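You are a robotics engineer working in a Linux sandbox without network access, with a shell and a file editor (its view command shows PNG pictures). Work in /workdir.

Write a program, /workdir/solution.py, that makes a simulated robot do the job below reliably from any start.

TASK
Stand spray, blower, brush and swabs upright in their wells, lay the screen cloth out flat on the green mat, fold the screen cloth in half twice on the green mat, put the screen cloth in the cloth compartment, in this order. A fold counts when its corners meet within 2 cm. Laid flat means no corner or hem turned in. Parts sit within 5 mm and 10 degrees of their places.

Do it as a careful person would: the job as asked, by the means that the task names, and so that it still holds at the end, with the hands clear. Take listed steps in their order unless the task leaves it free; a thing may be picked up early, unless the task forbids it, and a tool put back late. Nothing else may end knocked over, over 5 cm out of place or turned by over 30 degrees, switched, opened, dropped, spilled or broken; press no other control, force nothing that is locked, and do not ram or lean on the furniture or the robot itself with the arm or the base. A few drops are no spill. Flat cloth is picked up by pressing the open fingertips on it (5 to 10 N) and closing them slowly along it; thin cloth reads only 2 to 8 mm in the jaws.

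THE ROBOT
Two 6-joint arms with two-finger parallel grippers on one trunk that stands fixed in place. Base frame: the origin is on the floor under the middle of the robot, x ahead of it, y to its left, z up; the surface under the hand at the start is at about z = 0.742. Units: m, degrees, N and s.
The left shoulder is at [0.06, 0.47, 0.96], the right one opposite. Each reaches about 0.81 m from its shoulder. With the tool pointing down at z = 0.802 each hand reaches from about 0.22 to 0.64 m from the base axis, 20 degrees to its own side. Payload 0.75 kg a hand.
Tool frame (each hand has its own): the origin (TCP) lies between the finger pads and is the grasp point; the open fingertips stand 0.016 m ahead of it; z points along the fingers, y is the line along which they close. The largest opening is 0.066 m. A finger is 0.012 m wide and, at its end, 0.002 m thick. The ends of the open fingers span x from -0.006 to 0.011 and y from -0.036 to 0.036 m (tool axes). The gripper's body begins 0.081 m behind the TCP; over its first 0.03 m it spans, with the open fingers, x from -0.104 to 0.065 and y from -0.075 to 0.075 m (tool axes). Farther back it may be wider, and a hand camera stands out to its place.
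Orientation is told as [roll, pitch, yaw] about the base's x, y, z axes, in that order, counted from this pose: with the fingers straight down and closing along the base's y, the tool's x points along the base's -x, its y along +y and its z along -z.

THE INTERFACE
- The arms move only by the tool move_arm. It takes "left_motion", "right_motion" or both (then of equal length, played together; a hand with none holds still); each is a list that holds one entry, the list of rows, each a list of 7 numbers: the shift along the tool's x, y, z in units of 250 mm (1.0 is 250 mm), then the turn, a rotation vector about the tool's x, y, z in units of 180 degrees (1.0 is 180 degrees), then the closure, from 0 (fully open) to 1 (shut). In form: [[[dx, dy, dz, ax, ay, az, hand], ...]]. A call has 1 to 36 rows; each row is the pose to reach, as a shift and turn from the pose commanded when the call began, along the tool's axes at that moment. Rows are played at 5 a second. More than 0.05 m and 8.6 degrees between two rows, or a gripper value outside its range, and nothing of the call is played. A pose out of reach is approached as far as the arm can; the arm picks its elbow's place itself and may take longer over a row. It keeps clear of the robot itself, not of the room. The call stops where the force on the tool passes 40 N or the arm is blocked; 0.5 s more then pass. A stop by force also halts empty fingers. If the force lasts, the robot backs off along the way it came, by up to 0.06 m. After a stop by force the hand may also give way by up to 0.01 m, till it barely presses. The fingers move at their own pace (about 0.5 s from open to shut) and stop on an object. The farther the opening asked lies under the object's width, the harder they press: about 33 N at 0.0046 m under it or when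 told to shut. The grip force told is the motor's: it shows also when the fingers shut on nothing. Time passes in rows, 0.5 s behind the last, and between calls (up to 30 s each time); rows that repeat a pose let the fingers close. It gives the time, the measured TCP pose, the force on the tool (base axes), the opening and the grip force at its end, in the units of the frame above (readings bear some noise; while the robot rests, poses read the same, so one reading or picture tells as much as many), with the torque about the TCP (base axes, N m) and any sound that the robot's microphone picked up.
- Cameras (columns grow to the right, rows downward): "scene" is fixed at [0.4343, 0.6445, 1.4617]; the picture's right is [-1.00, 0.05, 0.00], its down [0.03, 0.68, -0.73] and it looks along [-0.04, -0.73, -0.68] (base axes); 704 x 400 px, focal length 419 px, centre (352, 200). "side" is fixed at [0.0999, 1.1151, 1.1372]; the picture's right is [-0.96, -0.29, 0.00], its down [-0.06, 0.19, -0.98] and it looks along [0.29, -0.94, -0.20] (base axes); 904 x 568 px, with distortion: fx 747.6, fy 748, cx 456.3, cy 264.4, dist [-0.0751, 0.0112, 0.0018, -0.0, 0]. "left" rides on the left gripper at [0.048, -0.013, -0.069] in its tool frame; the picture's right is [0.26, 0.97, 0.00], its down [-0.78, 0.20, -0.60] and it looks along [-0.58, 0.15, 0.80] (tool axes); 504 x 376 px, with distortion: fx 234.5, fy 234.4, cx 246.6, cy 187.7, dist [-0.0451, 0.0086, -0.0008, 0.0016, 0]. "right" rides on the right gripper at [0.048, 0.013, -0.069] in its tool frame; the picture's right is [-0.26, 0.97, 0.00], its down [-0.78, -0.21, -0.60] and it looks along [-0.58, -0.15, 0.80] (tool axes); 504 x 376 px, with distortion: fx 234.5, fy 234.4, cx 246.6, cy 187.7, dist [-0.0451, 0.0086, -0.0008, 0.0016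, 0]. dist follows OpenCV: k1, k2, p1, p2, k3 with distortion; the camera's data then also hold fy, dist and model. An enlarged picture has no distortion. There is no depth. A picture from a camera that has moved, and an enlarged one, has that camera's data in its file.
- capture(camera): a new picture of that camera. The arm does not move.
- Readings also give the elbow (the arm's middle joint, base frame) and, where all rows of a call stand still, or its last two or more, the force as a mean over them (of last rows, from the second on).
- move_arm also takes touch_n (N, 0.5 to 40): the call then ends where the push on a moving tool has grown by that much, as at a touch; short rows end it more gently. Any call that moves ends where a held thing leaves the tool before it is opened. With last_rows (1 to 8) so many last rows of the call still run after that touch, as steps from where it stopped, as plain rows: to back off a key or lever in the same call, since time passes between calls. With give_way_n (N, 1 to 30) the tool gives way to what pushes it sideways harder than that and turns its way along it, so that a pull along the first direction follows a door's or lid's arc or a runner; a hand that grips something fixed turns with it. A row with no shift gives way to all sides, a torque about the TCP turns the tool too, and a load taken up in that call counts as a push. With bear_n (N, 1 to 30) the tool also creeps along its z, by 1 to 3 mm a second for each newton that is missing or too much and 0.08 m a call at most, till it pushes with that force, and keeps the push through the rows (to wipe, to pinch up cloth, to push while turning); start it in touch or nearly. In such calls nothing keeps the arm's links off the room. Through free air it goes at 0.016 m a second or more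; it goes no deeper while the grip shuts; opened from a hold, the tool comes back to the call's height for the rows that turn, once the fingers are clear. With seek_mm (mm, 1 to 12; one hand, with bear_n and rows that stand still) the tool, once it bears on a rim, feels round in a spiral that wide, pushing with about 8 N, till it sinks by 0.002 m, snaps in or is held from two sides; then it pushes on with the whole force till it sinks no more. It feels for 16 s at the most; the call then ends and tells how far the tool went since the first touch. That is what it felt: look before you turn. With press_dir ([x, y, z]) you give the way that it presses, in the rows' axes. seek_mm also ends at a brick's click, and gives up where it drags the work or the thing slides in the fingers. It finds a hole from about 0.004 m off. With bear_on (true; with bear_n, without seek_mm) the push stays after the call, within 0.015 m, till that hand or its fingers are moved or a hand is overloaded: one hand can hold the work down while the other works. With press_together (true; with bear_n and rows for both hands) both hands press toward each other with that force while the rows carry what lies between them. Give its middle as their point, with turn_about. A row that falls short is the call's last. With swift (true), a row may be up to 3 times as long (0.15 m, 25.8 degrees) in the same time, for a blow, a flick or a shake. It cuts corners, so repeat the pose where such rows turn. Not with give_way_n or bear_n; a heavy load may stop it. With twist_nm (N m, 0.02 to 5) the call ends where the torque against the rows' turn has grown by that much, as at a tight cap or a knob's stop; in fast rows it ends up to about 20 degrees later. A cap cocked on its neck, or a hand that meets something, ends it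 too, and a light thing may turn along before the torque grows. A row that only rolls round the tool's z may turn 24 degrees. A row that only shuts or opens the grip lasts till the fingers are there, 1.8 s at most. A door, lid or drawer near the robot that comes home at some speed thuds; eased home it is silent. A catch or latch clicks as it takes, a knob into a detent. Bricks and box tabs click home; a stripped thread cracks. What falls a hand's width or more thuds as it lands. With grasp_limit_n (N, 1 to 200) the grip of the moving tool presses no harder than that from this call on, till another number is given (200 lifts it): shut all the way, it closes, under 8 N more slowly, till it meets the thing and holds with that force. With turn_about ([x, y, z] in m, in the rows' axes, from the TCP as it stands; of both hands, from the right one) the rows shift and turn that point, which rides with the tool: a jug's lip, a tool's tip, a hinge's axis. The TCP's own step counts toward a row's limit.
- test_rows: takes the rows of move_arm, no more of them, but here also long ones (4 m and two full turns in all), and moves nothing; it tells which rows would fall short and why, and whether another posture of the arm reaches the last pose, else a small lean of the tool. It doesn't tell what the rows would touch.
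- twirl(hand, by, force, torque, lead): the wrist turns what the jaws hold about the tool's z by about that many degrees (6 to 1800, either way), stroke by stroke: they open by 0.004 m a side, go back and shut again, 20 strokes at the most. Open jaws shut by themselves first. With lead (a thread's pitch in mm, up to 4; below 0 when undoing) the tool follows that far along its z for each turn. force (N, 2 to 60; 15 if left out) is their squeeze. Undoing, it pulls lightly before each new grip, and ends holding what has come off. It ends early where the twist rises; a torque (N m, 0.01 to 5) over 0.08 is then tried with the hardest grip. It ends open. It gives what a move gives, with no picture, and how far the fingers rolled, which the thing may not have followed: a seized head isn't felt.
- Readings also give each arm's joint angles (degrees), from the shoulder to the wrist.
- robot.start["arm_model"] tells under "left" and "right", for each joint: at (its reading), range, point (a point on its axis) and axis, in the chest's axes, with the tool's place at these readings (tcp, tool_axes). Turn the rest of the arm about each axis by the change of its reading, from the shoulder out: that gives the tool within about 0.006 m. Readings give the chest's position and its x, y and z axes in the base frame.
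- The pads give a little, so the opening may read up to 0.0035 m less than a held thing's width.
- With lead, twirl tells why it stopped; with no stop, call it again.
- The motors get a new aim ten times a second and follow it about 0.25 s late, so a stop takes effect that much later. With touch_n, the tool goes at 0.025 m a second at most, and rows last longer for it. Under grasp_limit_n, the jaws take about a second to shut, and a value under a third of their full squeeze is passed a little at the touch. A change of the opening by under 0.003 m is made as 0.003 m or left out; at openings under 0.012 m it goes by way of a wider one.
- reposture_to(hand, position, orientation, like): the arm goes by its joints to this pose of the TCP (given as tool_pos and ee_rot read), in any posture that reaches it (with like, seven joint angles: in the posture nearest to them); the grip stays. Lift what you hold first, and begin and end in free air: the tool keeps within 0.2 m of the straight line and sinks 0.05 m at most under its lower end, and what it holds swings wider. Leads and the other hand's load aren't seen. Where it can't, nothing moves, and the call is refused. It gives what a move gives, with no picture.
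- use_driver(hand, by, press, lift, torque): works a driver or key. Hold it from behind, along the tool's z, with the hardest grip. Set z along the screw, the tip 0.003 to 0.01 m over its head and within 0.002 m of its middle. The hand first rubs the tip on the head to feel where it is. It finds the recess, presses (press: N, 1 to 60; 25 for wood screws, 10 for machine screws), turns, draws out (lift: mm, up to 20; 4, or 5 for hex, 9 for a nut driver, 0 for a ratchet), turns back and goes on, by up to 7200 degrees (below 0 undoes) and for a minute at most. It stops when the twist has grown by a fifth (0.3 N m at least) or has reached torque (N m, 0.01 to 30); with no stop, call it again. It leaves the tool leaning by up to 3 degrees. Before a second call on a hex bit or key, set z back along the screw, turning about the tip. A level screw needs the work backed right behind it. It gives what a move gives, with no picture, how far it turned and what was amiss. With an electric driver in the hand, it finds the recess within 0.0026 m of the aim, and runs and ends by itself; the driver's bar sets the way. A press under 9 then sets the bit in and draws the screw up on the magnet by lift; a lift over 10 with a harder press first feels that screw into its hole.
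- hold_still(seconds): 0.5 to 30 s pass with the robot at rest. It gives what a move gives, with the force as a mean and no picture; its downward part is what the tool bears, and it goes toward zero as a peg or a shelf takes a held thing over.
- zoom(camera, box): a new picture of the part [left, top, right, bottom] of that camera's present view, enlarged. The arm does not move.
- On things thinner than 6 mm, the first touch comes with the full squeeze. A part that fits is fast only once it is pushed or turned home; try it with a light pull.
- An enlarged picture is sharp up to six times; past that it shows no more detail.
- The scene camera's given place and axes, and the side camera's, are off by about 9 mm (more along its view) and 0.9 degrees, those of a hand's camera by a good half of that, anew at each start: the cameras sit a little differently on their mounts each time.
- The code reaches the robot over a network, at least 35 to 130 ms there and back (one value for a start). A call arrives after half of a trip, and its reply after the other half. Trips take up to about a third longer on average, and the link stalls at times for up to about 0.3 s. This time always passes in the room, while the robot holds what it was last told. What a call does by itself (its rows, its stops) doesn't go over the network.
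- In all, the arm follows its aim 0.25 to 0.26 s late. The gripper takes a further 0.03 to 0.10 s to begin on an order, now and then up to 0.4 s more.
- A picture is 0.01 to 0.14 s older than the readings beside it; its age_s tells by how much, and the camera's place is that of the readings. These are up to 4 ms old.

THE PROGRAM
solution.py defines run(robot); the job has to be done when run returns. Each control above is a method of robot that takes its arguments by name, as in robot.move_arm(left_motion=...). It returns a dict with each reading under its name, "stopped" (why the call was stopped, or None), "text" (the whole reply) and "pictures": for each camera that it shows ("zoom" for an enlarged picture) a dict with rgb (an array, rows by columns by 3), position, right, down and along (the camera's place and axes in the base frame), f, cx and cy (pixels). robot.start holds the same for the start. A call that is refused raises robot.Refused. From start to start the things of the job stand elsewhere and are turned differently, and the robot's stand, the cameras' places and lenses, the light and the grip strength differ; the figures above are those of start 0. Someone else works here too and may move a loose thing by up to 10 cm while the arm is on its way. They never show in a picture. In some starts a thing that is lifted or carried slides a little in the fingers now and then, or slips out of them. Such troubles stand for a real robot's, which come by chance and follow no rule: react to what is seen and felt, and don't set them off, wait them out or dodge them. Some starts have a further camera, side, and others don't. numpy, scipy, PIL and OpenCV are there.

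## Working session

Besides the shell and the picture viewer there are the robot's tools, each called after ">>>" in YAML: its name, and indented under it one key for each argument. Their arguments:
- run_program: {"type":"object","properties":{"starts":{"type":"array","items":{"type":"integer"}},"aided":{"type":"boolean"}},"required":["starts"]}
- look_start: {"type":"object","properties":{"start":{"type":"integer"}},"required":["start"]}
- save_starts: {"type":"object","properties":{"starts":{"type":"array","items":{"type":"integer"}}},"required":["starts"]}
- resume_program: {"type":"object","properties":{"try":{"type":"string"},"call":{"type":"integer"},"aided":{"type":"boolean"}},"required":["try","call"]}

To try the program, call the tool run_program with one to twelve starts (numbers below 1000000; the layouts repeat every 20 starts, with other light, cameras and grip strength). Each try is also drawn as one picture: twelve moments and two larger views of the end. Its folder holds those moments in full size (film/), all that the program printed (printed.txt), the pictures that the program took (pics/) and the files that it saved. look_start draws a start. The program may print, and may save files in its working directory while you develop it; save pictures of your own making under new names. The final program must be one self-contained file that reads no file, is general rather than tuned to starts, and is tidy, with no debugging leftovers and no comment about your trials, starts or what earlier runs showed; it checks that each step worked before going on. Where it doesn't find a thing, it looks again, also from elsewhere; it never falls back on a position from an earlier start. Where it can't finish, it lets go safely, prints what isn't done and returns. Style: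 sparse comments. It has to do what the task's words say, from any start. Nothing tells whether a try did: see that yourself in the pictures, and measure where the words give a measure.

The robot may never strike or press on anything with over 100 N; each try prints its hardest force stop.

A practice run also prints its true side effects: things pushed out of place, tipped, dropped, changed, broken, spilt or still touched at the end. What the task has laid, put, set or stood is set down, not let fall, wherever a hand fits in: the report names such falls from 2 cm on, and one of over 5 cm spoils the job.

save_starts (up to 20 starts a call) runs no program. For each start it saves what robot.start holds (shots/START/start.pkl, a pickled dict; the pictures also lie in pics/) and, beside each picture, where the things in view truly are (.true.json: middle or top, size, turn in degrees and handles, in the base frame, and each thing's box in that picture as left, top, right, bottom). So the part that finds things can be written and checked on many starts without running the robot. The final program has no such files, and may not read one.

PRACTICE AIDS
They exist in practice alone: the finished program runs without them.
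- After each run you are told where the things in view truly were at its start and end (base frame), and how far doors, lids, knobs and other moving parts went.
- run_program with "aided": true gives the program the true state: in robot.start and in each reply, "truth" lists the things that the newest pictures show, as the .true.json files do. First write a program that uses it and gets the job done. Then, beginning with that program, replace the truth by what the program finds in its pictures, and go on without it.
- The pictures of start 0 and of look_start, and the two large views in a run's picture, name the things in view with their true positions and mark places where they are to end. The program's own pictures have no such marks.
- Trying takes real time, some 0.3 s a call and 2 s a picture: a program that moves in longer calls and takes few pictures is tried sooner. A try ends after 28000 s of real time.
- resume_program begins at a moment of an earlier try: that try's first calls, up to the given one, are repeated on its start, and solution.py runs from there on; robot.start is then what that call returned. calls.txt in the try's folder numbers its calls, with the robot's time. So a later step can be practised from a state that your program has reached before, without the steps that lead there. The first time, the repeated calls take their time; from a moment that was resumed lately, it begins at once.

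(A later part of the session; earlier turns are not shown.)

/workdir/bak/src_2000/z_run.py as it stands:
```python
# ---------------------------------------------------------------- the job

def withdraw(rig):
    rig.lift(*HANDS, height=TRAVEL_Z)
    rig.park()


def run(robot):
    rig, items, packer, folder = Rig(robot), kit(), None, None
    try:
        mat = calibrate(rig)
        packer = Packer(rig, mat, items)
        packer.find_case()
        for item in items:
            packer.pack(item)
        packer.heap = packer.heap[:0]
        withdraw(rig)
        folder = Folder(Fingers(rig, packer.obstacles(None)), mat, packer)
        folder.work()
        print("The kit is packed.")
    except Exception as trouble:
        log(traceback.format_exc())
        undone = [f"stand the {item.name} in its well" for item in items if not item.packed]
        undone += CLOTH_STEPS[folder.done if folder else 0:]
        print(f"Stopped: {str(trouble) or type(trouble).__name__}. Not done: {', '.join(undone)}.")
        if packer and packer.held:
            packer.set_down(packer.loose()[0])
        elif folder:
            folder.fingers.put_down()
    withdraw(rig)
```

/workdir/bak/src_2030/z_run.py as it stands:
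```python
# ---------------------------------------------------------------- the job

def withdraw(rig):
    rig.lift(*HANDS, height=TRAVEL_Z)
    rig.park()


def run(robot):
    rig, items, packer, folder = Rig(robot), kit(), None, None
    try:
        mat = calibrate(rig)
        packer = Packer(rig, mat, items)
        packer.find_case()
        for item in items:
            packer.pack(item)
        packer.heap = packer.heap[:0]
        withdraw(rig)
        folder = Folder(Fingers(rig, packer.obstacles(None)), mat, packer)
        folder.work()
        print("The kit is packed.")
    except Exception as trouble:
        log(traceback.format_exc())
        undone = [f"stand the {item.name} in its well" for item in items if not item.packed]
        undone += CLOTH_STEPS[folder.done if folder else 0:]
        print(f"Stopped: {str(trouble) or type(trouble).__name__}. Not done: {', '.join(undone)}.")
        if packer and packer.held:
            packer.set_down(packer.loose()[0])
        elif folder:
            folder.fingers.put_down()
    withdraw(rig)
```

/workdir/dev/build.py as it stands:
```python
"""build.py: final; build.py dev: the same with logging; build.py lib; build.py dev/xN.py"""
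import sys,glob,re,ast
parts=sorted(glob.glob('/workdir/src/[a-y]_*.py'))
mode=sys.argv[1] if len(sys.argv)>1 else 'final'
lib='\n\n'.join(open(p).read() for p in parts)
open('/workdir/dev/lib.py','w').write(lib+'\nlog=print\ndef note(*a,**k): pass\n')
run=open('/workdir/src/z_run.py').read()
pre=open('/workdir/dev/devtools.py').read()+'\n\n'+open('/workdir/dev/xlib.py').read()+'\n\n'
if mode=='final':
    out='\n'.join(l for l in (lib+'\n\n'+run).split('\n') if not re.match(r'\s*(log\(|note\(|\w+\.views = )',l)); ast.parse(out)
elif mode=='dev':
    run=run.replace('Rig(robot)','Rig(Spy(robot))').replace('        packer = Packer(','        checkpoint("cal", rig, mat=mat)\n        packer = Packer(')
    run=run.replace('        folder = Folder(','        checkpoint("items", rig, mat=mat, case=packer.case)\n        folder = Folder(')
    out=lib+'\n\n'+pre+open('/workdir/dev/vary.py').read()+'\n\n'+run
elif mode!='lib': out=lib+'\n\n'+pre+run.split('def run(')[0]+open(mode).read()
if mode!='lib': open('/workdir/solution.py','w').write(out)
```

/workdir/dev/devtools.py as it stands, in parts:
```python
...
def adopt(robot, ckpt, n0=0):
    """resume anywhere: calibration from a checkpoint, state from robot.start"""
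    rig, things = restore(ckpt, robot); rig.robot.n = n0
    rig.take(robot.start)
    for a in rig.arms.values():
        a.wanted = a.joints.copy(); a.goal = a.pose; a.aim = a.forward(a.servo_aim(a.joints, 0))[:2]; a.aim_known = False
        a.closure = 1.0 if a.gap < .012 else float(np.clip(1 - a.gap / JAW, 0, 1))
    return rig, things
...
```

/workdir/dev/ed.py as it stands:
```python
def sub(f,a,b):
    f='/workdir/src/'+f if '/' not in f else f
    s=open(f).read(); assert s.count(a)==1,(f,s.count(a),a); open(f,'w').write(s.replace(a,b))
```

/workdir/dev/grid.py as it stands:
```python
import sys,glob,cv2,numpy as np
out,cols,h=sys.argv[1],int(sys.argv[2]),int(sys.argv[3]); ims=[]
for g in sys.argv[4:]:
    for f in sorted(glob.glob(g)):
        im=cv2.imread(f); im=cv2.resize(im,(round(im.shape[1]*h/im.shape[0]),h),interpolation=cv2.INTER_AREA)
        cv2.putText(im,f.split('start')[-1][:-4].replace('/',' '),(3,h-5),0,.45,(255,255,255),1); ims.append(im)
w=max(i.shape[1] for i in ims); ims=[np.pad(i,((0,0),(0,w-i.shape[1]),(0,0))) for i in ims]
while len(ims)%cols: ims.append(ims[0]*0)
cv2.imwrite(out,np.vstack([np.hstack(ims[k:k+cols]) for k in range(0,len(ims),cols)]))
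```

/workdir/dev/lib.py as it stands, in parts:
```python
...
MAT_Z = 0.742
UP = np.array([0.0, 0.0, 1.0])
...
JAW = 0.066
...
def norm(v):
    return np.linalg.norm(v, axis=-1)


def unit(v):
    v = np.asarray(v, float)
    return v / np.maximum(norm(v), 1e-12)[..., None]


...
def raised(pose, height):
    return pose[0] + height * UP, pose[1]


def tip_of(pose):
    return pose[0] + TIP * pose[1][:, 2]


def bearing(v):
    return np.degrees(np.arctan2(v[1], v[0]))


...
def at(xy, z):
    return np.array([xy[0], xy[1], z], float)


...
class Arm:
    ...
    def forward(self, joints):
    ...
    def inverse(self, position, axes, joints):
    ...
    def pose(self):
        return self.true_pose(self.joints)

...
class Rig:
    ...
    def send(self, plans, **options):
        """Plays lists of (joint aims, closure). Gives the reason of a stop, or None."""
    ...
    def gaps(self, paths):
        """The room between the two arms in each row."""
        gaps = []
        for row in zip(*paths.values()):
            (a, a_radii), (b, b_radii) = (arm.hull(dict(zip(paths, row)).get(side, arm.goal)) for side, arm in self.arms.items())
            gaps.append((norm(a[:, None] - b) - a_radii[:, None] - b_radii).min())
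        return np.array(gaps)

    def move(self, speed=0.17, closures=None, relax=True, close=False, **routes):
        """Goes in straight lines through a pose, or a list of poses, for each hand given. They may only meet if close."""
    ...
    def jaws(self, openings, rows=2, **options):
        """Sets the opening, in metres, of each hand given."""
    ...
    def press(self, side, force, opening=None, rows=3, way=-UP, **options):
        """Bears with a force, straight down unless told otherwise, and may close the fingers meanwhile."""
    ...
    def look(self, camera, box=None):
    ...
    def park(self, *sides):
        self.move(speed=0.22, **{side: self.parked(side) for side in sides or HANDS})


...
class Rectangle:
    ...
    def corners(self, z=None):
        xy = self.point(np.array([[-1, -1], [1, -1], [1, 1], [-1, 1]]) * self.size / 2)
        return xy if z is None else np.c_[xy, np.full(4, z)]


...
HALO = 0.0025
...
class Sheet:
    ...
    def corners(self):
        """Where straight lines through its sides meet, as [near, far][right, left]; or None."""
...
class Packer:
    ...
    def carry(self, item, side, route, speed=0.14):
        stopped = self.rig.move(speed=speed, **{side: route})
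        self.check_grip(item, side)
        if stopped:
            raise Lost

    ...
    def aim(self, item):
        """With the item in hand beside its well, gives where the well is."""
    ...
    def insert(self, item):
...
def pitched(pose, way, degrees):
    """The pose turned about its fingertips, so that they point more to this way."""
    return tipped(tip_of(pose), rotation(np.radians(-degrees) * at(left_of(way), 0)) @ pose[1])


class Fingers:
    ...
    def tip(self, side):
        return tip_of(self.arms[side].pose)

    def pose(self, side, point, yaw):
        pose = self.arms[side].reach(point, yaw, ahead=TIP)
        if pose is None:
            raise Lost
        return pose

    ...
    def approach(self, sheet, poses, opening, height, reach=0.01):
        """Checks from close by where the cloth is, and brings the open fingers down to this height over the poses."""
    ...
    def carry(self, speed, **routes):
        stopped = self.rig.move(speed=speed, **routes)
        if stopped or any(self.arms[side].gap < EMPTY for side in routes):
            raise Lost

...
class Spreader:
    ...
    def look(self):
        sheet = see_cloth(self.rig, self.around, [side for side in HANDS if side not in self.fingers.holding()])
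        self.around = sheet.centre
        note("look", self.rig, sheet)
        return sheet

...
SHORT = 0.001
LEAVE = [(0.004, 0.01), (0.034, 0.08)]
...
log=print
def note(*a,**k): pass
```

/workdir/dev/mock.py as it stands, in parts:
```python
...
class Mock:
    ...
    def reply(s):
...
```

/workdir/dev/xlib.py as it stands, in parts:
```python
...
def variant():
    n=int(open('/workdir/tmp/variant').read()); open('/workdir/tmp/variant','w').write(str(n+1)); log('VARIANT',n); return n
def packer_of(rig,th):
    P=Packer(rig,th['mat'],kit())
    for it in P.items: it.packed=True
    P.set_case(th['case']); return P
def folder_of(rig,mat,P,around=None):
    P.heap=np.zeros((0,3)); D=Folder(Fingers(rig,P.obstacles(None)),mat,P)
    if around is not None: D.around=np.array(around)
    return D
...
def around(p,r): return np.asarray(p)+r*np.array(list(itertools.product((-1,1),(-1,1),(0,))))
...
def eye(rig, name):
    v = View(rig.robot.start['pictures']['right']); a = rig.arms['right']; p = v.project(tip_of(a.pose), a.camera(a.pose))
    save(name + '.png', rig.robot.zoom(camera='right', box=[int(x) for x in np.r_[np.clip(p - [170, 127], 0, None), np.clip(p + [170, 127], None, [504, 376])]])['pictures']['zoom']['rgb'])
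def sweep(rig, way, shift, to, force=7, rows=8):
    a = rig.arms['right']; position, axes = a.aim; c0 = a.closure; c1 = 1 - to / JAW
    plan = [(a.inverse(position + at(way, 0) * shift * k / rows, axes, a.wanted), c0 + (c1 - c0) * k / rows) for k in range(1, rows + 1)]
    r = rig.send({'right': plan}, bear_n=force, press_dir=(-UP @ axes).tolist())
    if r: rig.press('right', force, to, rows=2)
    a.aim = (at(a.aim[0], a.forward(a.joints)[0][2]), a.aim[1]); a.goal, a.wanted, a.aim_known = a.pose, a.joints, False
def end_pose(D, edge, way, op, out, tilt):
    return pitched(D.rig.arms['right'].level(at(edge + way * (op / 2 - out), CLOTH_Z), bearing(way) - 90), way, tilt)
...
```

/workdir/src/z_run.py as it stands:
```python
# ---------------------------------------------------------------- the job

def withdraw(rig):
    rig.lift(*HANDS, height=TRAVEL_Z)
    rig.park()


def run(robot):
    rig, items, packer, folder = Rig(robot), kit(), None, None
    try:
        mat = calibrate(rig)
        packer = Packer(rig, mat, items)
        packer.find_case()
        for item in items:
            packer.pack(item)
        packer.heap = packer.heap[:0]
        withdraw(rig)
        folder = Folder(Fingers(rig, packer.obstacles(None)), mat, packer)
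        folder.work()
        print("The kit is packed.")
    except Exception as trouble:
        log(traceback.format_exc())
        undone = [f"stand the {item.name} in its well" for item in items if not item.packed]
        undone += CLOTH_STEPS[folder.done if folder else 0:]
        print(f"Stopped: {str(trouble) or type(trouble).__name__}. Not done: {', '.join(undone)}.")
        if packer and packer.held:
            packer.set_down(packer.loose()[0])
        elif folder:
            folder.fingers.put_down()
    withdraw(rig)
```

```bash
cd /workdir; cat >> dev/xlib.py <<'E'
def state(rig, tag, edge, way):
    a = rig.arms['right']; p = a.pose; t = tip_of(p); y = p[1][:, 1] * np.sign(p[1][:2, 1] @ way)
    log('  ', tag, 'tilt %.2f' % np.degrees(np.arcsin(y[2])), 'outer/inner in %.1f %.1f' % tuple(((t + s * y * a.gap / 2)[:2] - edge) @ way * 1000 for s in (-1, 1)),
        'z %.1f %.1f' % tuple(((t + s * y * a.gap / 2)[2] - MAT_Z) * 1000 for s in (-1, 1)), 'gap', a.gap, rig.reply['right_contact_force'])
def staged(D, strip, edge, way, op, tilts, force=7, out=.006, follow=.5, stages=4, pics=True):
    """tilts: tilt at the start and at the end of each stage"""
    F, rig = D.fingers, D.rig; a = rig.arms['right']
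    F.approach(strip, {'right': end_pose(D, edge, way, op, out, tilts[0])}, op, .002); state(rig, 'hover', edge, way)
    rig.press('right', force, bear_on=True); state(rig, 'press', edge, way); n = 8 // stages
    if pics: eye(rig, 'e0')
    for s in range(stages):
        plan = []; base = a.aim
        for k in range(1, n + 1):
            p = pitched(base, way, (tilts[s + 1] - tilts[s]) * k / n)
            plan.append((a.inverse(p[0] + at(way, 0) * follow * op * k / 8, p[1], a.wanted), 1 - op * (1 - (s * n + k) / 8) / JAW))
        r = rig.send({'right': plan}, bear_n=force, bear_on=s < stages - 1, press_dir=(-UP @ base[1]).tolist())
        a.aim = (at(a.aim[0], a.forward(a.joints)[0][2]), a.aim[1]); a.goal, a.wanted, a.aim_known = a.pose, a.joints, False
        state(rig, 'stage', edge, way)
        if pics: eye(rig, 'e%d' % (s + 1))
    if r: rig.press('right', force, 0.0, rows=2)
    F.carry(0.06, right=[raised(a.goal, 0.004), raised(a.goal, 0.014)]); state(rig, 'up', edge, way); eye(rig, 'e9')
def flip_over(D, start, end, way):
    F, arm = D.fingers, D.rig.arms['right']; tip, yaw = F.tip('right')[:2], bearing(way) - 90
    inset = (tip - start) @ way; length = norm(end - start) - 2 * inset - SHORT
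    arc = [at(tip + way * length * (1 - np.cos(angle)) / 2, MAT_Z + 0.018 + 0.062 * np.sin(angle)) for angle in np.radians([25, 50, 75, 100, 125, 150, 180])]
    F.carry(0.1, right=[F.pose("right", point, yaw) for point in arc]); note("over", D.rig, pts=around(arc[-1], 0.1))
    D.rig.jaws({"right": 0.022}, rows=3)
    D.rig.move(speed=0.08, right=[F.pose("right", arc[-1] + at(way * (inset + far), high), yaw) for far, high in LEAVE])
    note("done", D.rig, pts=around(at(end - .07 * way, .75), 0.1))
E
cat > dev/x41.py <<'E'
def run(robot):
  try:
    rig, th = adopt(robot, '/workdir/runs/082_start92/items.ckpt', 395); mat = th['mat']; P = packer_of(rig, th)
    D = folder_of(rig, mat, P, (.40, -.09)); v = variant()
    strip = D.look(); start, end = strip.corners().mean(0); way = unit(end - start); rig.park('left')
    op, tilts = [(.036, [3] * 5), (.036, [0] * 5), (.049, [0.5] * 5)][v]
    staged(D, strip, start + HALO * way, way, op, tilts)
    flip_over(D, start, end, way)
  except Exception: log(traceback.format_exc())
E
echo 0 > tmp/variant; python3 dev/build.py dev/x41.py
```

```text
(no output)
```

>>> resume_program:
  try: "082_start92"
  call: 395
  aided: true

```text
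start 92: the program ran to its end; ended at 722 s after 28 calls; force stops 0; side effects: none; picture: runs/084_start92/film.png
truly, at the start (base frame, m): spray bottle middle [0.671, 0.18, 0.799], turned -5.0 degrees; air blower middle [0.531, 0.235, 0.802], turned -98.0 degrees; dust brush middle [0.54, 0.17, 0.795], turned -102.0 degrees; swab tube middle [0.41, 0.357, 0.784], turned 119.0 degrees; screen cloth middle [0.33, 0.152, 0.759], its own corners [[0.305, 0.256, 0.741], [0.335, 0.163, 0.741], [0.421, 0.034, 0.743], [0.272, 0.184, 0.772]], 20% lying open; green mat top [0.46, -0.12, 0.742], turned 90.0 degrees; cloth compartment top [0.386, -0.455, 0.744], turned -90.0 degrees; sound lead middle [0.376, 0.575, 0.743]; video plug middle [0.511, 0.671, 0.746], turned -90.0 degrees; sound plug middle [0.513, 0.604, 0.745], turned -90.0 degrees; sound plug middle [0.513, 0.546, 0.745], turned -90.0 degrees; network lead middle [0.376, 0.45, 0.743]; network plug middle [0.512, 0.479, 0.747], turned -90.0 degrees; network plug middle [0.512, 0.421, 0.747], turned -90.0 degrees
truly, at the end (base frame, m): spray bottle middle [0.523, -0.38, 0.803], turned -52.0 degrees; air blower middle [0.523, -0.436, 0.806], turned -113.0 degrees; dust brush middle [0.522, -0.489, 0.799], turned -120.0 degrees; swab tube middle [0.523, -0.533, 0.788], turned 78.0 degrees; screen cloth middle [0.394, -0.021, 0.748], its own corners [[0.46, 0.045, 0.743], [0.451, 0.048, 0.754], [0.463, 0.061, 0.743], [0.467, 0.038, 0.745]], 27% lying open; green mat top [0.46, -0.12, 0.742], turned 90.0 degrees; cloth compartment top [0.386, -0.455, 0.744], turned -90.0 degrees; sound lead middle [0.376, 0.575, 0.743]; network lead middle [0.376, 0.45, 0.743]; sound plug middle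 [0.513, 0.546, 0.745], turned -90.0 degrees; network plug middle [0.512, 0.479, 0.747], turned -90.0 degrees; sound plug middle [0.513, 0.604, 0.745], turned -90.0 degrees; network plug middle [0.512, 0.421, 0.747], turned -90.0 degrees; video plug middle [0.511, 0.671, 0.746], turned -90.0 degrees
```

>>> resume_program:
  try: "082_start92"
  call: 395
  aided: true

```text
start 92: the program ran to its end; ended at 718 s after 28 calls; force stops 0; side effects: none; picture: runs/085_start92/film.png
truly, at the start (base frame, m): spray bottle middle [0.671, 0.18, 0.799], turned -5.0 degrees; air blower middle [0.531, 0.235, 0.802], turned -98.0 degrees; dust brush middle [0.54, 0.17, 0.795], turned -102.0 degrees; swab tube middle [0.41, 0.357, 0.784], turned 119.0 degrees; screen cloth middle [0.33, 0.152, 0.759], its own corners [[0.305, 0.256, 0.741], [0.335, 0.163, 0.741], [0.421, 0.034, 0.743], [0.272, 0.184, 0.772]], 20% lying open; green mat top [0.46, -0.12, 0.742], turned 90.0 degrees; cloth compartment top [0.386, -0.455, 0.744], turned -90.0 degrees; sound lead middle [0.376, 0.575, 0.743]; video plug middle [0.511, 0.671, 0.746], turned -90.0 degrees; sound plug middle [0.513, 0.604, 0.745], turned -90.0 degrees; sound plug middle [0.513, 0.546, 0.745], turned -90.0 degrees; network lead middle [0.376, 0.45, 0.743]; network plug middle [0.512, 0.479, 0.747], turned -90.0 degrees; network plug middle [0.512, 0.421, 0.747], turned -90.0 degrees
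truly, at the end (base frame, m): spray bottle middle [0.523, -0.38, 0.803], turned -52.0 degrees; air blower middle [0.523, -0.436, 0.806], turned -113.0 degrees; dust brush middle [0.522, -0.489, 0.799], turned -120.0 degrees; swab tube middle [0.523, -0.533, 0.788], turned 78.0 degrees; screen cloth middle [0.398, -0.019, 0.747], its own corners [[0.459, 0.046, 0.743], [0.477, 0.041, 0.747], [0.474, 0.062, 0.743], [0.466, 0.036, 0.744]], 29% lying open; green mat top [0.46, -0.12, 0.742], turned 90.0 degrees; cloth compartment top [0.386, -0.455, 0.744], turned -90.0 degrees; sound lead middle [0.376, 0.575, 0.743]; network lead middle [0.376, 0.45, 0.743]; sound plug middle [0.513, 0.546, 0.745], turned -90.0 degrees; network plug middle [0.512, 0.479, 0.747], turned -90.0 degrees; sound plug middle [0.513, 0.604, 0.745], turned -90.0 degrees; network plug middle [0.512, 0.421, 0.747], turned -90.0 degrees; video plug middle [0.511, 0.671, 0.746], turned -90.0 degrees
```

```bash
cd /workdir; for d in $(ls -d runs/08[45]_*); do echo $d; cut -c1-330 $d/log.txt; done; python3 dev/grid.py tmp/g1.png 4 260 "runs/084_*/e*.png" "runs/084_*/n0[23]*.png" "runs/085_*/e*.png" "runs/085_*/n0[23]*.png"
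```

```text
runs/084_start92
VARIANT 0
n01_look c 401 t 689.9 w 916 [[0.46, 0.049, 0.743], [0.459, -0.249, 0.743], [0.465, -0.25, 0.744], [0.466, 0.043, 0.748]] 0.53 STRIP [6, -1, 1]=6 [6, -6, 5]=9 [0.066, 0.066] ('area 0.504', [0.15, 0.301])
shift [0. 0.] 0.86 66
   hover tilt 3.02 outer/inner in -4.7 31.3 z 2.4 4.3 gap 0.036 [0.1, -0.2, 5.0]
   press tilt 3.12 outer/inner in -4.5 32.0 z -0.8 1.2 gap 0.0365 [-3.7, -2.2, 19.8]
   stage tilt 2.93 outer/inner in 2.6 27.5 z 0.1 1.3 gap 0.025 [-9.2, -8.1, 5.0]
   stage tilt 3.21 outer/inner in 11.5 27.6 z 0.1 1.0 gap 0.0161 [-11.5, -11.0, 15.9]
   stage tilt 3.10 outer/inner in 17.5 28.7 z 0.5 1.1 gap 0.0112 [-10.9, -11.2, 11.8]
   stage tilt 2.80 outer/inner in 25.3 28.5 z 1.1 1.3 gap 0.0032 [-11.2, -12.5, 11.3]
   up tilt 2.69 outer/inner in 25.8 28.7 z 14.0 14.1 gap 0.0029 [-7.8, -5.9, -1.4]
n02_over c 420 t 712.5 w 973 [[0.46, 0.045, 0.743], [0.422, -0.01, 0.781], [0.46, 0.026, 0.79], [0.466, 0.039, 0.748]] 0.24  [0.066, 0.0029] 
n03_done c 423 t 721.8 w 998 [[0.46, 0.045, 0.743], [0.451, 0.048, 0.754], [0.463, 0.061, 0.743], [0.467, 0.038, 0.745]] 0.27 PACKET max 23 [[0, -3, 1], [-9, 0, 12], [3, 13, 1], [7, -10, 3]] top 23 [0.066, 0.0217] 
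runs/085_start92
VARIANT 1
n01_look c 401 t 689.9 w 5 [[0.46, 0.049, 0.743], [0.459, -0.249, 0.743], [0.465, -0.25, 0.744], [0.466, 0.043, 0.748]] 0.53 STRIP [6, -1, 1]=6 [6, -6, 5]=9 [0.066, 0.066] ('area 0.504', [0.15, 0.301])
shift [0. 0.] 0.86 67
   hover tilt 0.18 outer/inner in -5.0 31.0 z 4.1 4.2 gap 0.036 [2.3, 1.5, 5.3]
   press tilt 0.37 outer/inner in -3.6 31.8 z 0.8 1.0 gap 0.0354 [-6.5, -5.7, 16.9]
   stage tilt 0.47 outer/inner in 4.8 30.5 z 1.1 1.3 gap 0.0257 [-7.9, -6.4, 8.2]
   [411] move_arm stopped: stopped in row 2 (right hand): the held thing left the tool; the commanded pose is now the measured one
   stage tilt 0.55 outer/inner in 11.3 27.7 z 1.4 1.5 gap 0.0164 [9.7, 6.8, 3.0]
   stage tilt 0.75 outer/inner in 17.3 24.8 z 1.6 1.7 gap 0.0075 [-7.9, -7.4, 8.2]
   stage tilt 0.92 outer/inner in 23.3 26.2 z 1.1 1.2 gap 0.0029 [-12.2, -12.8, 11.4]
   up tilt 1.57 outer/inner in 25.5 28.4 z 14.2 14.3 gap 0.0029 [1.2, 1.4, -1.7]
n02_over c 420 t 713.7 w 60 [[0.459, 0.046, 0.743], [0.423, -0.032, 0.763], [0.461, 0.021, 0.795], [0.466, 0.036, 0.748]] 0.25  [0.066, 0.0029] 
n03_done c 423 t 717.8 w 71 [[0.459, 0.046, 0.743], [0.477, 0.041, 0.747], [0.474, 0.062, 0.743], [0.466, 0.036, 0.744]] 0.29 PACKET max 27 [[-10, 0, 1], [8, -5, 5], [5, 16, 1], [-3, -10, 2]] top 24 [0.066, 0.0218] 
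```

View /workdir/tmp/g1.png

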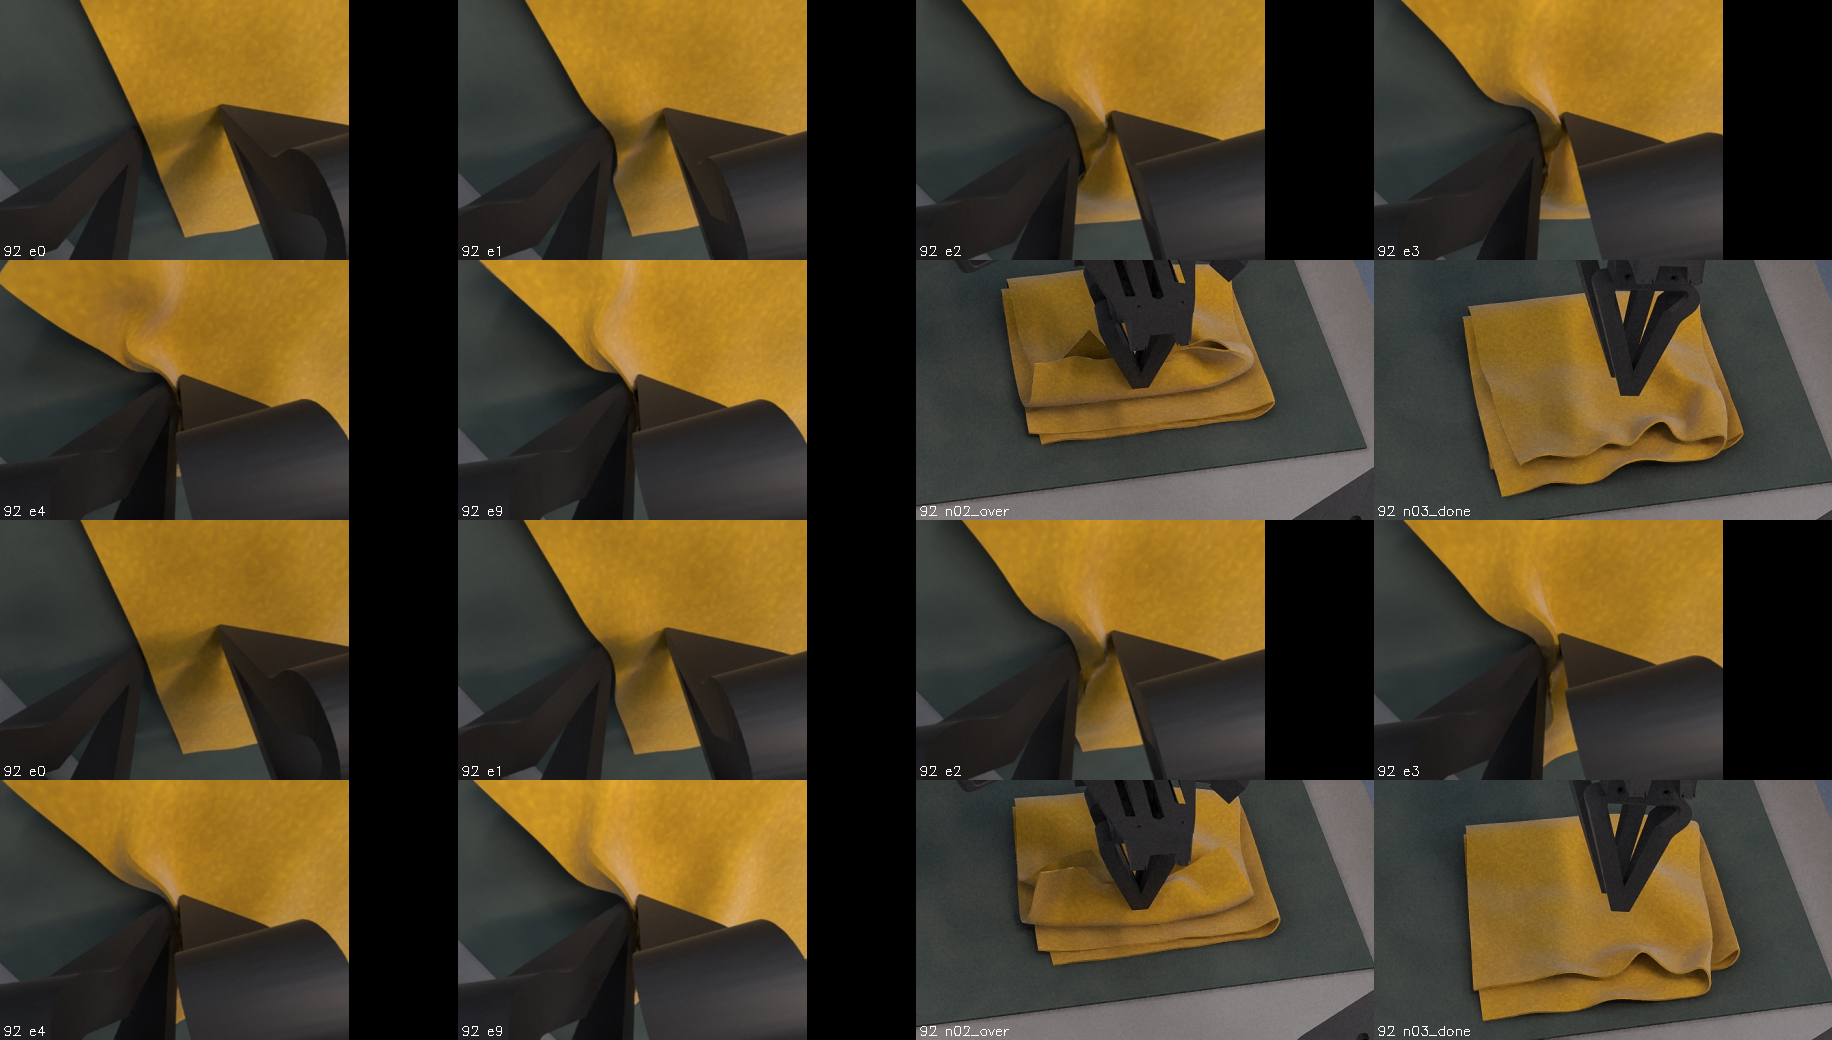

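```bash
cd /workdir; grep -n grasp_limit src/*.py; python3 - <<'E'
import sys; sys.path.insert(0,'dev')
from ed import sub
sub('dev/xlib.py',"stages=4, pics=True):","stages=4, pics=True, to=0.0, limit=None, rows=8):")
sub('dev/xlib.py',"n = 8 // stages","n = rows // stages; lim = dict(grasp_limit_n=limit) if limit else {}")
sub('dev/xlib.py',"at(way, 0) * follow * op * k / 8, p[1], a.wanted), 1 - op * (1 - (s * n + k) / 8) / JAW))","at(way, 0) * follow * (op - to) * k / rows, p[1], a.wanted), 1 - (op - (op - to) * (s * n + k) / rows) / JAW))")
sub('dev/xlib.py',"bear_on=s < stages - 1, press_dir","bear_on=s < stages - 1, **lim, press_dir")
sub('dev/xlib.py',"if r: rig.press('right', force, 0.0, rows=2)\n    F.carry","if r: rig.press('right', force, to, rows=2)\n    F.carry")
sub('dev/xlib.py',"'gap', a.gap, rig.reply['right_contact_force'])","'gap', a.gap, rig.reply['right_finger_force'], rig.reply['right_contact_force'])")
E
cat > dev/x41.py <<'E'
def run(robot):
  try:
    rig, th = adopt(robot, '/workdir/runs/082_start92/items.ckpt', 395); mat = th['mat']; P = packer_of(rig, th)
    D = folder_of(rig, mat, P, (.40, -.09)); v = variant()
    strip = D.look(); start, end = strip.corners().mean(0); way = unit(end - start); rig.park('left')
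    op, tilt, more = [(.036, 2, dict(limit=4)), (.036, 2, dict(to=.006)), (.049, .5, {}), (.027, 2, {})][v]; log(op, tilt, more)
    staged(D, strip, start + HALO * way, way, op, [tilt] * 2, stages=1, pics=False, **more)
    flip_over(D, start, end, way)
  except Exception: log(traceback.format_exc())
E
echo 0 > tmp/variant; python3 dev/build.py dev/x41.py
```

```text
src/f_wells.py:221:        rig.jaws({side: 0.0}, grasp_limit_n=GRIP_FORCE)
src/f_wells.py:262:        rig.jaws({side: min(JAW, 2 * item.radius + play)}, rows=4, grasp_limit_n=200)
```

>>> resume_program:
  try: "082_start92"
  call: 395
  aided: true

```text
start 92: the program ran to its end; ended at 715 s after 20 calls; force stops 0; side effects: none; picture: runs/086_start92/film.png
truly, at the start (base frame, m): spray bottle middle [0.671, 0.18, 0.799], turned -5.0 degrees; air blower middle [0.531, 0.235, 0.802], turned -98.0 degrees; dust brush middle [0.54, 0.17, 0.795], turned -102.0 degrees; swab tube middle [0.41, 0.357, 0.784], turned 119.0 degrees; screen cloth middle [0.33, 0.152, 0.759], its own corners [[0.305, 0.256, 0.741], [0.335, 0.163, 0.741], [0.421, 0.034, 0.743], [0.272, 0.184, 0.772]], 20% lying open; green mat top [0.46, -0.12, 0.742], turned 90.0 degrees; cloth compartment top [0.386, -0.455, 0.744], turned -90.0 degrees; sound lead middle [0.376, 0.575, 0.743]; video plug middle [0.511, 0.671, 0.746], turned -90.0 degrees; sound plug middle [0.513, 0.604, 0.745], turned -90.0 degrees; sound plug middle [0.513, 0.546, 0.745], turned -90.0 degrees; network lead middle [0.376, 0.45, 0.743]; network plug middle [0.512, 0.479, 0.747], turned -90.0 degrees; network plug middle [0.512, 0.421, 0.747], turned -90.0 degrees
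truly, at the end (base frame, m): spray bottle middle [0.523, -0.38, 0.803], turned -52.0 degrees; air blower middle [0.523, -0.436, 0.806], turned -113.0 degrees; dust brush middle [0.522, -0.489, 0.799], turned -120.0 degrees; swab tube middle [0.523, -0.533, 0.788], turned 78.0 degrees; screen cloth middle [0.396, -0.022, 0.747], its own corners [[0.46, 0.049, 0.743], [0.464, 0.035, 0.749], [0.469, 0.054, 0.745], [0.467, 0.044, 0.745]], 27% lying open; green mat top [0.46, -0.12, 0.742], turned 90.0 degrees; cloth compartment top [0.386, -0.455, 0.744], turned -90.0 degrees; sound lead middle [0.376, 0.575, 0.743]; network lead middle [0.376, 0.45, 0.743]; sound plug middle [0.513, 0.546, 0.745], turned -90.0 degrees; network plug middle [0.512, 0.479, 0.747], turned -90.0 degrees; sound plug middle [0.513, 0.604, 0.745], turned -90.0 degrees; network plug middle [0.512, 0.421, 0.747], turned -90.0 degrees; video plug middle [0.511, 0.671, 0.746], turned -90.0 degrees
```

>>> resume_program:
  try: "082_start92"
  call: 395
  aided: true

```text
start 92: the program ran to its end; ended at 720 s after 20 calls; force stops 0; side effects: none; picture: runs/087_start92/film.png
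truly, at the start (base frame, m): spray bottle middle [0.671, 0.18, 0.799], turned -5.0 degrees; air blower middle [0.531, 0.235, 0.802], turned -98.0 degrees; dust brush middle [0.54, 0.17, 0.795], turned -102.0 degrees; swab tube middle [0.41, 0.357, 0.784], turned 119.0 degrees; screen cloth middle [0.33, 0.152, 0.759], its own corners [[0.305, 0.256, 0.741], [0.335, 0.163, 0.741], [0.421, 0.034, 0.743], [0.272, 0.184, 0.772]], 20% lying open; green mat top [0.46, -0.12, 0.742], turned 90.0 degrees; cloth compartment top [0.386, -0.455, 0.744], turned -90.0 degrees; sound lead middle [0.376, 0.575, 0.743]; video plug middle [0.511, 0.671, 0.746], turned -90.0 degrees; sound plug middle [0.513, 0.604, 0.745], turned -90.0 degrees; sound plug middle [0.513, 0.546, 0.745], turned -90.0 degrees; network lead middle [0.376, 0.45, 0.743]; network plug middle [0.512, 0.479, 0.747], turned -90.0 degrees; network plug middle [0.512, 0.421, 0.747], turned -90.0 degrees
truly, at the end (base frame, m): spray bottle middle [0.523, -0.38, 0.803], turned -52.0 degrees; air blower middle [0.523, -0.436, 0.806], turned -113.0 degrees; dust brush middle [0.522, -0.489, 0.799], turned -120.0 degrees; swab tube middle [0.523, -0.533, 0.788], turned 78.0 degrees; screen cloth middle [0.401, -0.039, 0.75], its own corners [[0.459, 0.048, 0.743], [0.49, -0.124, 0.743], [0.456, 0.067, 0.743], [0.466, 0.042, 0.747]], 33% lying open; green mat top [0.46, -0.12, 0.742], turned 90.0 degrees; cloth compartment top [0.386, -0.455, 0.744], turned -90.0 degrees; sound lead middle [0.376, 0.575, 0.743]; network lead middle [0.376, 0.45, 0.743]; sound plug middle [0.513, 0.546, 0.745], turned -90.0 degrees; network plug middle [0.512, 0.479, 0.747], turned -90.0 degrees; sound plug middle [0.513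, 0.604, 0.745], turned -90.0 degrees; network plug middle [0.512, 0.421, 0.747], turned -90.0 degrees; video plug middle [0.511, 0.671, 0.746], turned -90.0 degrees
```

>>> resume_program:
  try: "082_start92"
  call: 395
  aided: true

```text
start 92: the program ran to its end; ended at 715 s after 20 calls; force stops 0; side effects: none; picture: runs/088_start92/film.png
truly, at the start (base frame, m): spray bottle middle [0.671, 0.18, 0.799], turned -5.0 degrees; air blower middle [0.531, 0.235, 0.802], turned -98.0 degrees; dust brush middle [0.54, 0.17, 0.795], turned -102.0 degrees; swab tube middle [0.41, 0.357, 0.784], turned 119.0 degrees; screen cloth middle [0.33, 0.152, 0.759], its own corners [[0.305, 0.256, 0.741], [0.335, 0.163, 0.741], [0.421, 0.034, 0.743], [0.272, 0.184, 0.772]], 20% lying open; green mat top [0.46, -0.12, 0.742], turned 90.0 degrees; cloth compartment top [0.386, -0.455, 0.744], turned -90.0 degrees; sound lead middle [0.376, 0.575, 0.743]; video plug middle [0.511, 0.671, 0.746], turned -90.0 degrees; sound plug middle [0.513, 0.604, 0.745], turned -90.0 degrees; sound plug middle [0.513, 0.546, 0.745], turned -90.0 degrees; network lead middle [0.376, 0.45, 0.743]; network plug middle [0.512, 0.479, 0.747], turned -90.0 degrees; network plug middle [0.512, 0.421, 0.747], turned -90.0 degrees
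truly, at the end (base frame, m): spray bottle middle [0.523, -0.38, 0.803], turned -52.0 degrees; air blower middle [0.523, -0.436, 0.806], turned -113.0 degrees; dust brush middle [0.522, -0.489, 0.799], turned -120.0 degrees; swab tube middle [0.523, -0.533, 0.788], turned 78.0 degrees; screen cloth middle [0.395, -0.018, 0.748], its own corners [[0.459, 0.045, 0.743], [0.463, 0.046, 0.763], [0.469, 0.068, 0.743], [0.466, 0.038, 0.743]], 28% lying open; green mat top [0.46, -0.12, 0.742], turned 90.0 degrees; cloth compartment top [0.386, -0.455, 0.744], turned -90.0 degrees; sound lead middle [0.376, 0.575, 0.743]; network lead middle [0.376, 0.45, 0.743]; sound plug middle [0.513, 0.546, 0.745], turned -90.0 degrees; network plug middle [0.512, 0.479, 0.747], turned -90.0 degrees; sound plug middle [0.513, 0.604, 0.745], turned -90.0 degrees; network plug middle [0.512, 0.421, 0.747], turned -90.0 degrees; video plug middle [0.511, 0.671, 0.746], turned -90.0 degrees
```

>>> resume_program:
  try: "082_start92"
  call: 395
  aided: true

```text
start 92: the program ran to its end; ended at 715 s after 20 calls; force stops 0; side effects: none; picture: runs/089_start92/film.png
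truly, at the start (base frame, m): spray bottle middle [0.671, 0.18, 0.799], turned -5.0 degrees; air blower middle [0.531, 0.235, 0.802], turned -98.0 degrees; dust brush middle [0.54, 0.17, 0.795], turned -102.0 degrees; swab tube middle [0.41, 0.357, 0.784], turned 119.0 degrees; screen cloth middle [0.33, 0.152, 0.759], its own corners [[0.305, 0.256, 0.741], [0.335, 0.163, 0.741], [0.421, 0.034, 0.743], [0.272, 0.184, 0.772]], 20% lying open; green mat top [0.46, -0.12, 0.742], turned 90.0 degrees; cloth compartment top [0.386, -0.455, 0.744], turned -90.0 degrees; sound lead middle [0.376, 0.575, 0.743]; video plug middle [0.511, 0.671, 0.746], turned -90.0 degrees; sound plug middle [0.513, 0.604, 0.745], turned -90.0 degrees; sound plug middle [0.513, 0.546, 0.745], turned -90.0 degrees; network lead middle [0.376, 0.45, 0.743]; network plug middle [0.512, 0.479, 0.747], turned -90.0 degrees; network plug middle [0.512, 0.421, 0.747], turned -90.0 degrees
truly, at the end (base frame, m): spray bottle middle [0.523, -0.38, 0.803], turned -52.0 degrees; air blower middle [0.523, -0.436, 0.806], turned -113.0 degrees; dust brush middle [0.522, -0.489, 0.799], turned -120.0 degrees; swab tube middle [0.523, -0.533, 0.788], turned 78.0 degrees; screen cloth middle [0.399, -0.041, 0.749], its own corners [[0.456, 0.044, 0.743], [0.478, -0.124, 0.743], [0.459, 0.066, 0.743], [0.465, 0.03, 0.747]], 30% lying open; green mat top [0.46, -0.12, 0.742], turned 90.0 degrees; cloth compartment top [0.386, -0.455, 0.744], turned -90.0 degrees; sound lead middle [0.376, 0.575, 0.743]; network lead middle [0.376, 0.45, 0.743]; sound plug middle [0.513, 0.546, 0.745], turned -90.0 degrees; network plug middle [0.512, 0.479, 0.747], turned -90.0 degrees; sound plug middle [0.513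, 0.604, 0.745], turned -90.0 degrees; network plug middle [0.512, 0.421, 0.747], turned -90.0 degrees; video plug middle [0.511, 0.671, 0.746], turned -90.0 degrees
```

```bash
cd /workdir; for d in $(ls -d runs/08[6789]_*); do echo $d; grep -v "n01\|shift\|hover" $d/log.txt | cut -c1-330 ; done; python3 dev/grid.py tmp/g1.png 3 230 $(for d in runs/08[6789]_*; do echo $d/e9.png $d/n02*.png $d/n03*.png; done)
```

```text
runs/086_start92
VARIANT 0
0.036 2 {'limit': 4}
   press tilt 2.41 outer/inner in -3.3 32.1 z -0.5 1.0 gap 0.0354 0.0 [-4.1, -3.7, 17.1]
   stage tilt 2.07 outer/inner in 27.8 30.8 z 1.0 1.1 gap 0.003 13.2 [-7.7, -8.5, 9.5]
   up tilt 1.86 outer/inner in 27.8 30.9 z 13.0 13.1 gap 0.0031 6.1 [-6.1, -5.1, -2.6]
n02_over c 412 t 710.1 w 43 [[0.46, 0.049, 0.743], [0.46, 0.025, 0.775], [0.465, 0.03, 0.791], [0.466, 0.044, 0.748]] 0.26 PACKET max 51 [[-3, 12, 1], [-3, -12, 33], [2, -7, 49], [3, 7, 6]] top 49 [0.066, 0.0031] 
n03_done c 415 t 714.8 w 53 [[0.46, 0.049, 0.743], [0.464, 0.035, 0.749], [0.469, 0.054, 0.745], [0.467, 0.044, 0.745]] 0.27 PACKET max 20 [[-5, 4, 1], [-1, -10, 7], [4, 8, 3], [2, -2, 3]] top 23 [0.066, 0.0224] 
runs/087_start92
VARIANT 1
0.036 2 {'to': 0.006}
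   press tilt 2.28 outer/inner in -2.9 32.4 z -0.5 0.9 gap 0.0354 0.0 [-1.9, -1.5, 16.2]
   stage tilt 2.18 outer/inner in 18.2 29.3 z 0.7 1.1 gap 0.0111 16.3 [-10.2, -11.3, 13.2]
   up tilt 1.98 outer/inner in 18.5 29.8 z 11.3 11.7 gap 0.0113 16.5 [-3.5, -3.0, -2.4]
n02_over c 412 t 711.0 w 44 [[0.459, 0.048, 0.743], [0.489, -0.127, 0.743], [0.456, 0.056, 0.757], [0.466, 0.042, 0.747]] 0.32  [0.066, 0.0113] 
n03_done c 415 t 720.3 w 66 [[0.459, 0.048, 0.743], [0.49, -0.124, 0.743], [0.456, 0.067, 0.743], [0.466, 0.042, 0.747]] 0.33  [0.066, 0.0224] 
runs/088_start92
VARIANT 2
0.049 0.5 {}
   press tilt 0.68 outer/inner in -3.9 44.5 z 0.5 1.1 gap 0.0484 0.1 [-4.4, -4.5, 16.1]
   stage tilt 0.34 outer/inner in 37.4 40.4 z 1.0 1.1 gap 0.003 25.9 [-9.0, -11.4, 11.3]
   up tilt 0.03 outer/inner in 36.9 39.8 z 12.2 12.2 gap 0.0029 26.5 [-1.5, -1.8, -3.4]
n02_over c 412 t 710.8 w 52 [[0.459, 0.045, 0.743], [0.458, -0.011, 0.757], [0.463, -0.013, 0.756], [0.465, 0.039, 0.748]] 0.24 PACKET max 59 [[-2, 30, 1], [-3, -26, 15], [2, -28, 14], [4, 24, 6]] top 44 [0.066, 0.0029] 
n03_done c 415 t 715.1 w 63 [[0.459, 0.045, 0.743], [0.463, 0.046, 0.763], [0.469, 0.068, 0.743], [0.466, 0.038, 0.743]] 0.28 PACKET max 30 [[-5, -4, 1], [-1, -3, 21], [5, 19, 1], [2, -11, 1]] top 42 [0.066, 0.0217] 
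runs/089_start92
VARIANT 3
0.027 2 {}
   press tilt 2.11 outer/inner in -3.7 22.7 z 0.2 1.2 gap 0.0264 0.1 [-6.2, -5.4, 18.2]
   stage tilt 1.89 outer/inner in 13.6 21.1 z 2.4 2.6 gap 0.0075 24.9 [-6.4, -8.1, 14.6]
   up tilt 1.69 outer/inner in 16.8 19.1 z 13.5 13.6 gap 0.0023 11.7 [-1.9, -0.8, -1.9]
n02_over c 412 t 710.5 w 36 [[0.456, 0.044, 0.743], [0.478, -0.124, 0.743], [0.459, 0.051, 0.773], [0.465, 0.031, 0.747]] 0.28  [0.066, 0.0023] 
n03_done c 415 t 714.9 w 44 [[0.456, 0.044, 0.743], [0.478, -0.124, 0.743], [0.459, 0.066, 0.743], [0.465, 0.03, 0.747]] 0.3  [0.066, 0.0218] 
```

View /workdir/tmp/g1.png

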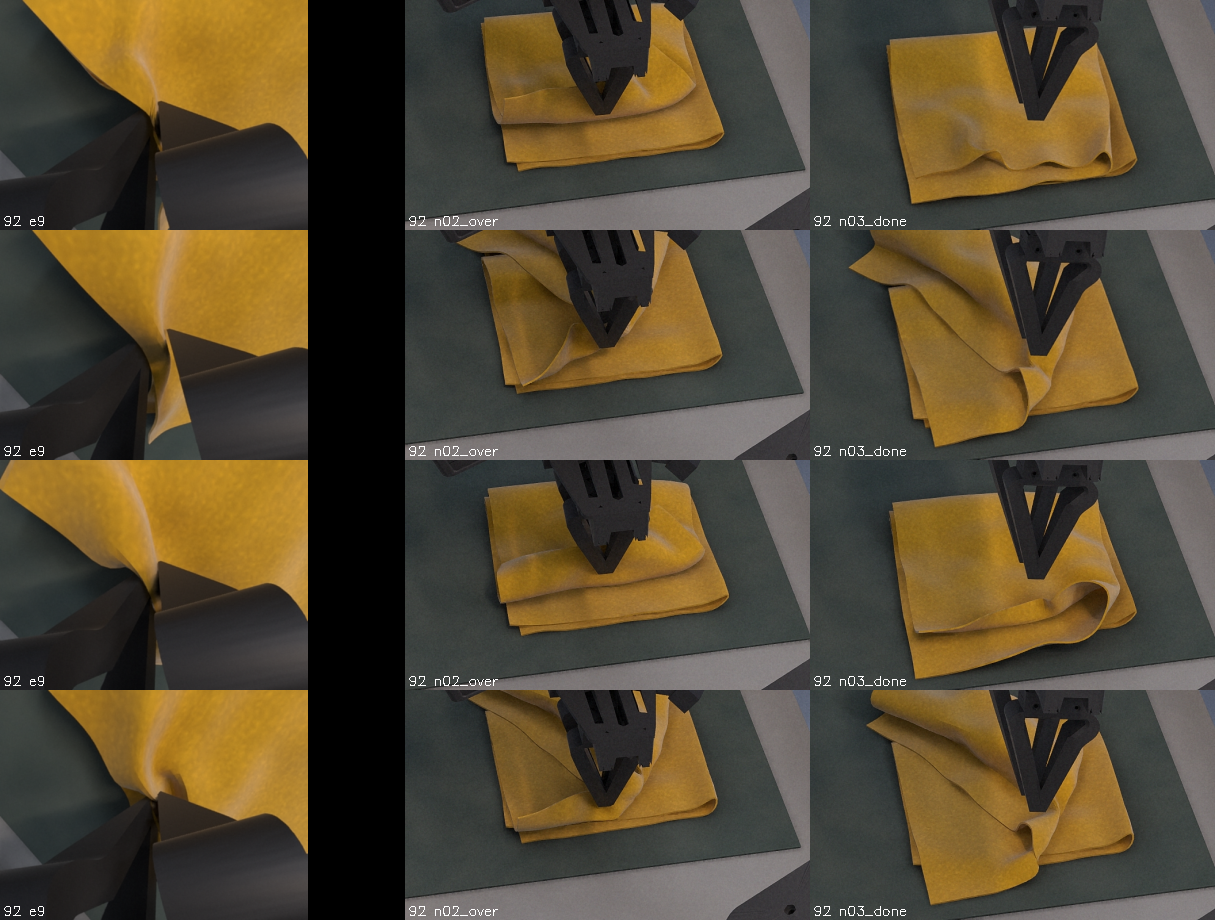

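```bash
cd /workdir; cat >> dev/xlib.py <<'E'
def rolling(D, strip, edge, way, op, step, least, force=7, out=.006, follow=.5, stages=1, limit=None, rows=8, tilt_of_gap=None):
    F, rig = D.fingers, D.rig; a = rig.arms['right']; gaps = np.linspace(op, 0, rows + 1)
    tilts = np.degrees(np.arcsin(step / np.maximum(gaps, least))) if tilt_of_gap is None else tilt_of_gap(gaps)
    F.approach(strip, {'right': end_pose(D, edge, way, op, out, tilts[0])}, op, .002)
    rig.press('right', force, bear_on=True); state(rig, 'press', edge, way); n = rows // stages; lim = dict(grasp_limit_n=limit) if limit else {}
    for s in range(stages):
        plan = []; base = a.aim
        for k in range(1, n + 1):
            p = pitched(base, way, tilts[s * n + k] - tilts[s * n])
            plan.append((a.inverse(p[0] + at(way, 0) * follow * op * k / rows, p[1], a.wanted), 1 - gaps[s * n + k] / JAW))
        r = rig.send({'right': plan}, bear_n=force, bear_on=s < stages - 1, **lim, press_dir=(-UP @ base[1]).tolist())
        a.aim = (at(a.aim[0], a.forward(a.joints)[0][2]), a.aim[1]); a.goal, a.wanted, a.aim_known = a.pose, a.joints, False
        state(rig, 'stage', edge, way)
        if stages > 1: eye(rig, 'e%d' % (s + 1))
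    if r: rig.press('right', force, 0.0, rows=2)
    F.carry(0.06, right=[raised(a.goal, 0.004), raised(a.goal, 0.014)]); state(rig, 'up', edge, way); eye(rig, 'e9')
E
cat > dev/x41.py <<'E'
def run(robot):
  try:
    rig, th = adopt(robot, '/workdir/runs/082_start92/items.ckpt', 395); mat = th['mat']; P = packer_of(rig, th)
    D = folder_of(rig, mat, P, (.40, -.09)); v = variant()
    strip = D.look(); start, end = strip.corners().mean(0); way = unit(end - start); rig.park('left')
    args, more = [((.036, .0017, .007), {}), ((.036, .0022, .006), dict(rows=12)), ((.042, .0017, .007), dict(stages=4))][v]; log(args, more)
    rolling(D, strip, start + HALO * way, way, *args, **more)
    flip_over(D, start, end, way)
  except Exception: log(traceback.format_exc())
E
cat > dev/xs.sh <<'E'
#!/bin/bash
# xs.sh N : logs and pictures of the last N runs
cd /workdir; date; ds=$(ls -d runs/* | tail -$1)
for d in $ds; do echo $d; grep -v "n01\|shift\|hover\|VARIANT\|_over" $d/log.txt | sed 's/c [0-9]* t [0-9.]* w [0-9]* \[\[.*\]\] 0\.\([0-9]*\) PACKET/PACKET/' | cut -c1-260 ; done
python3 dev/grid.py tmp/g1.png 3 230 $(for d in $ds; do echo $d/e9.png $d/n02*.png $d/n03*.png; done)
E
chmod +x dev/xs.sh; echo 0 > tmp/variant; python3 dev/build.py dev/x41.py
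```

```text
(no output)
```

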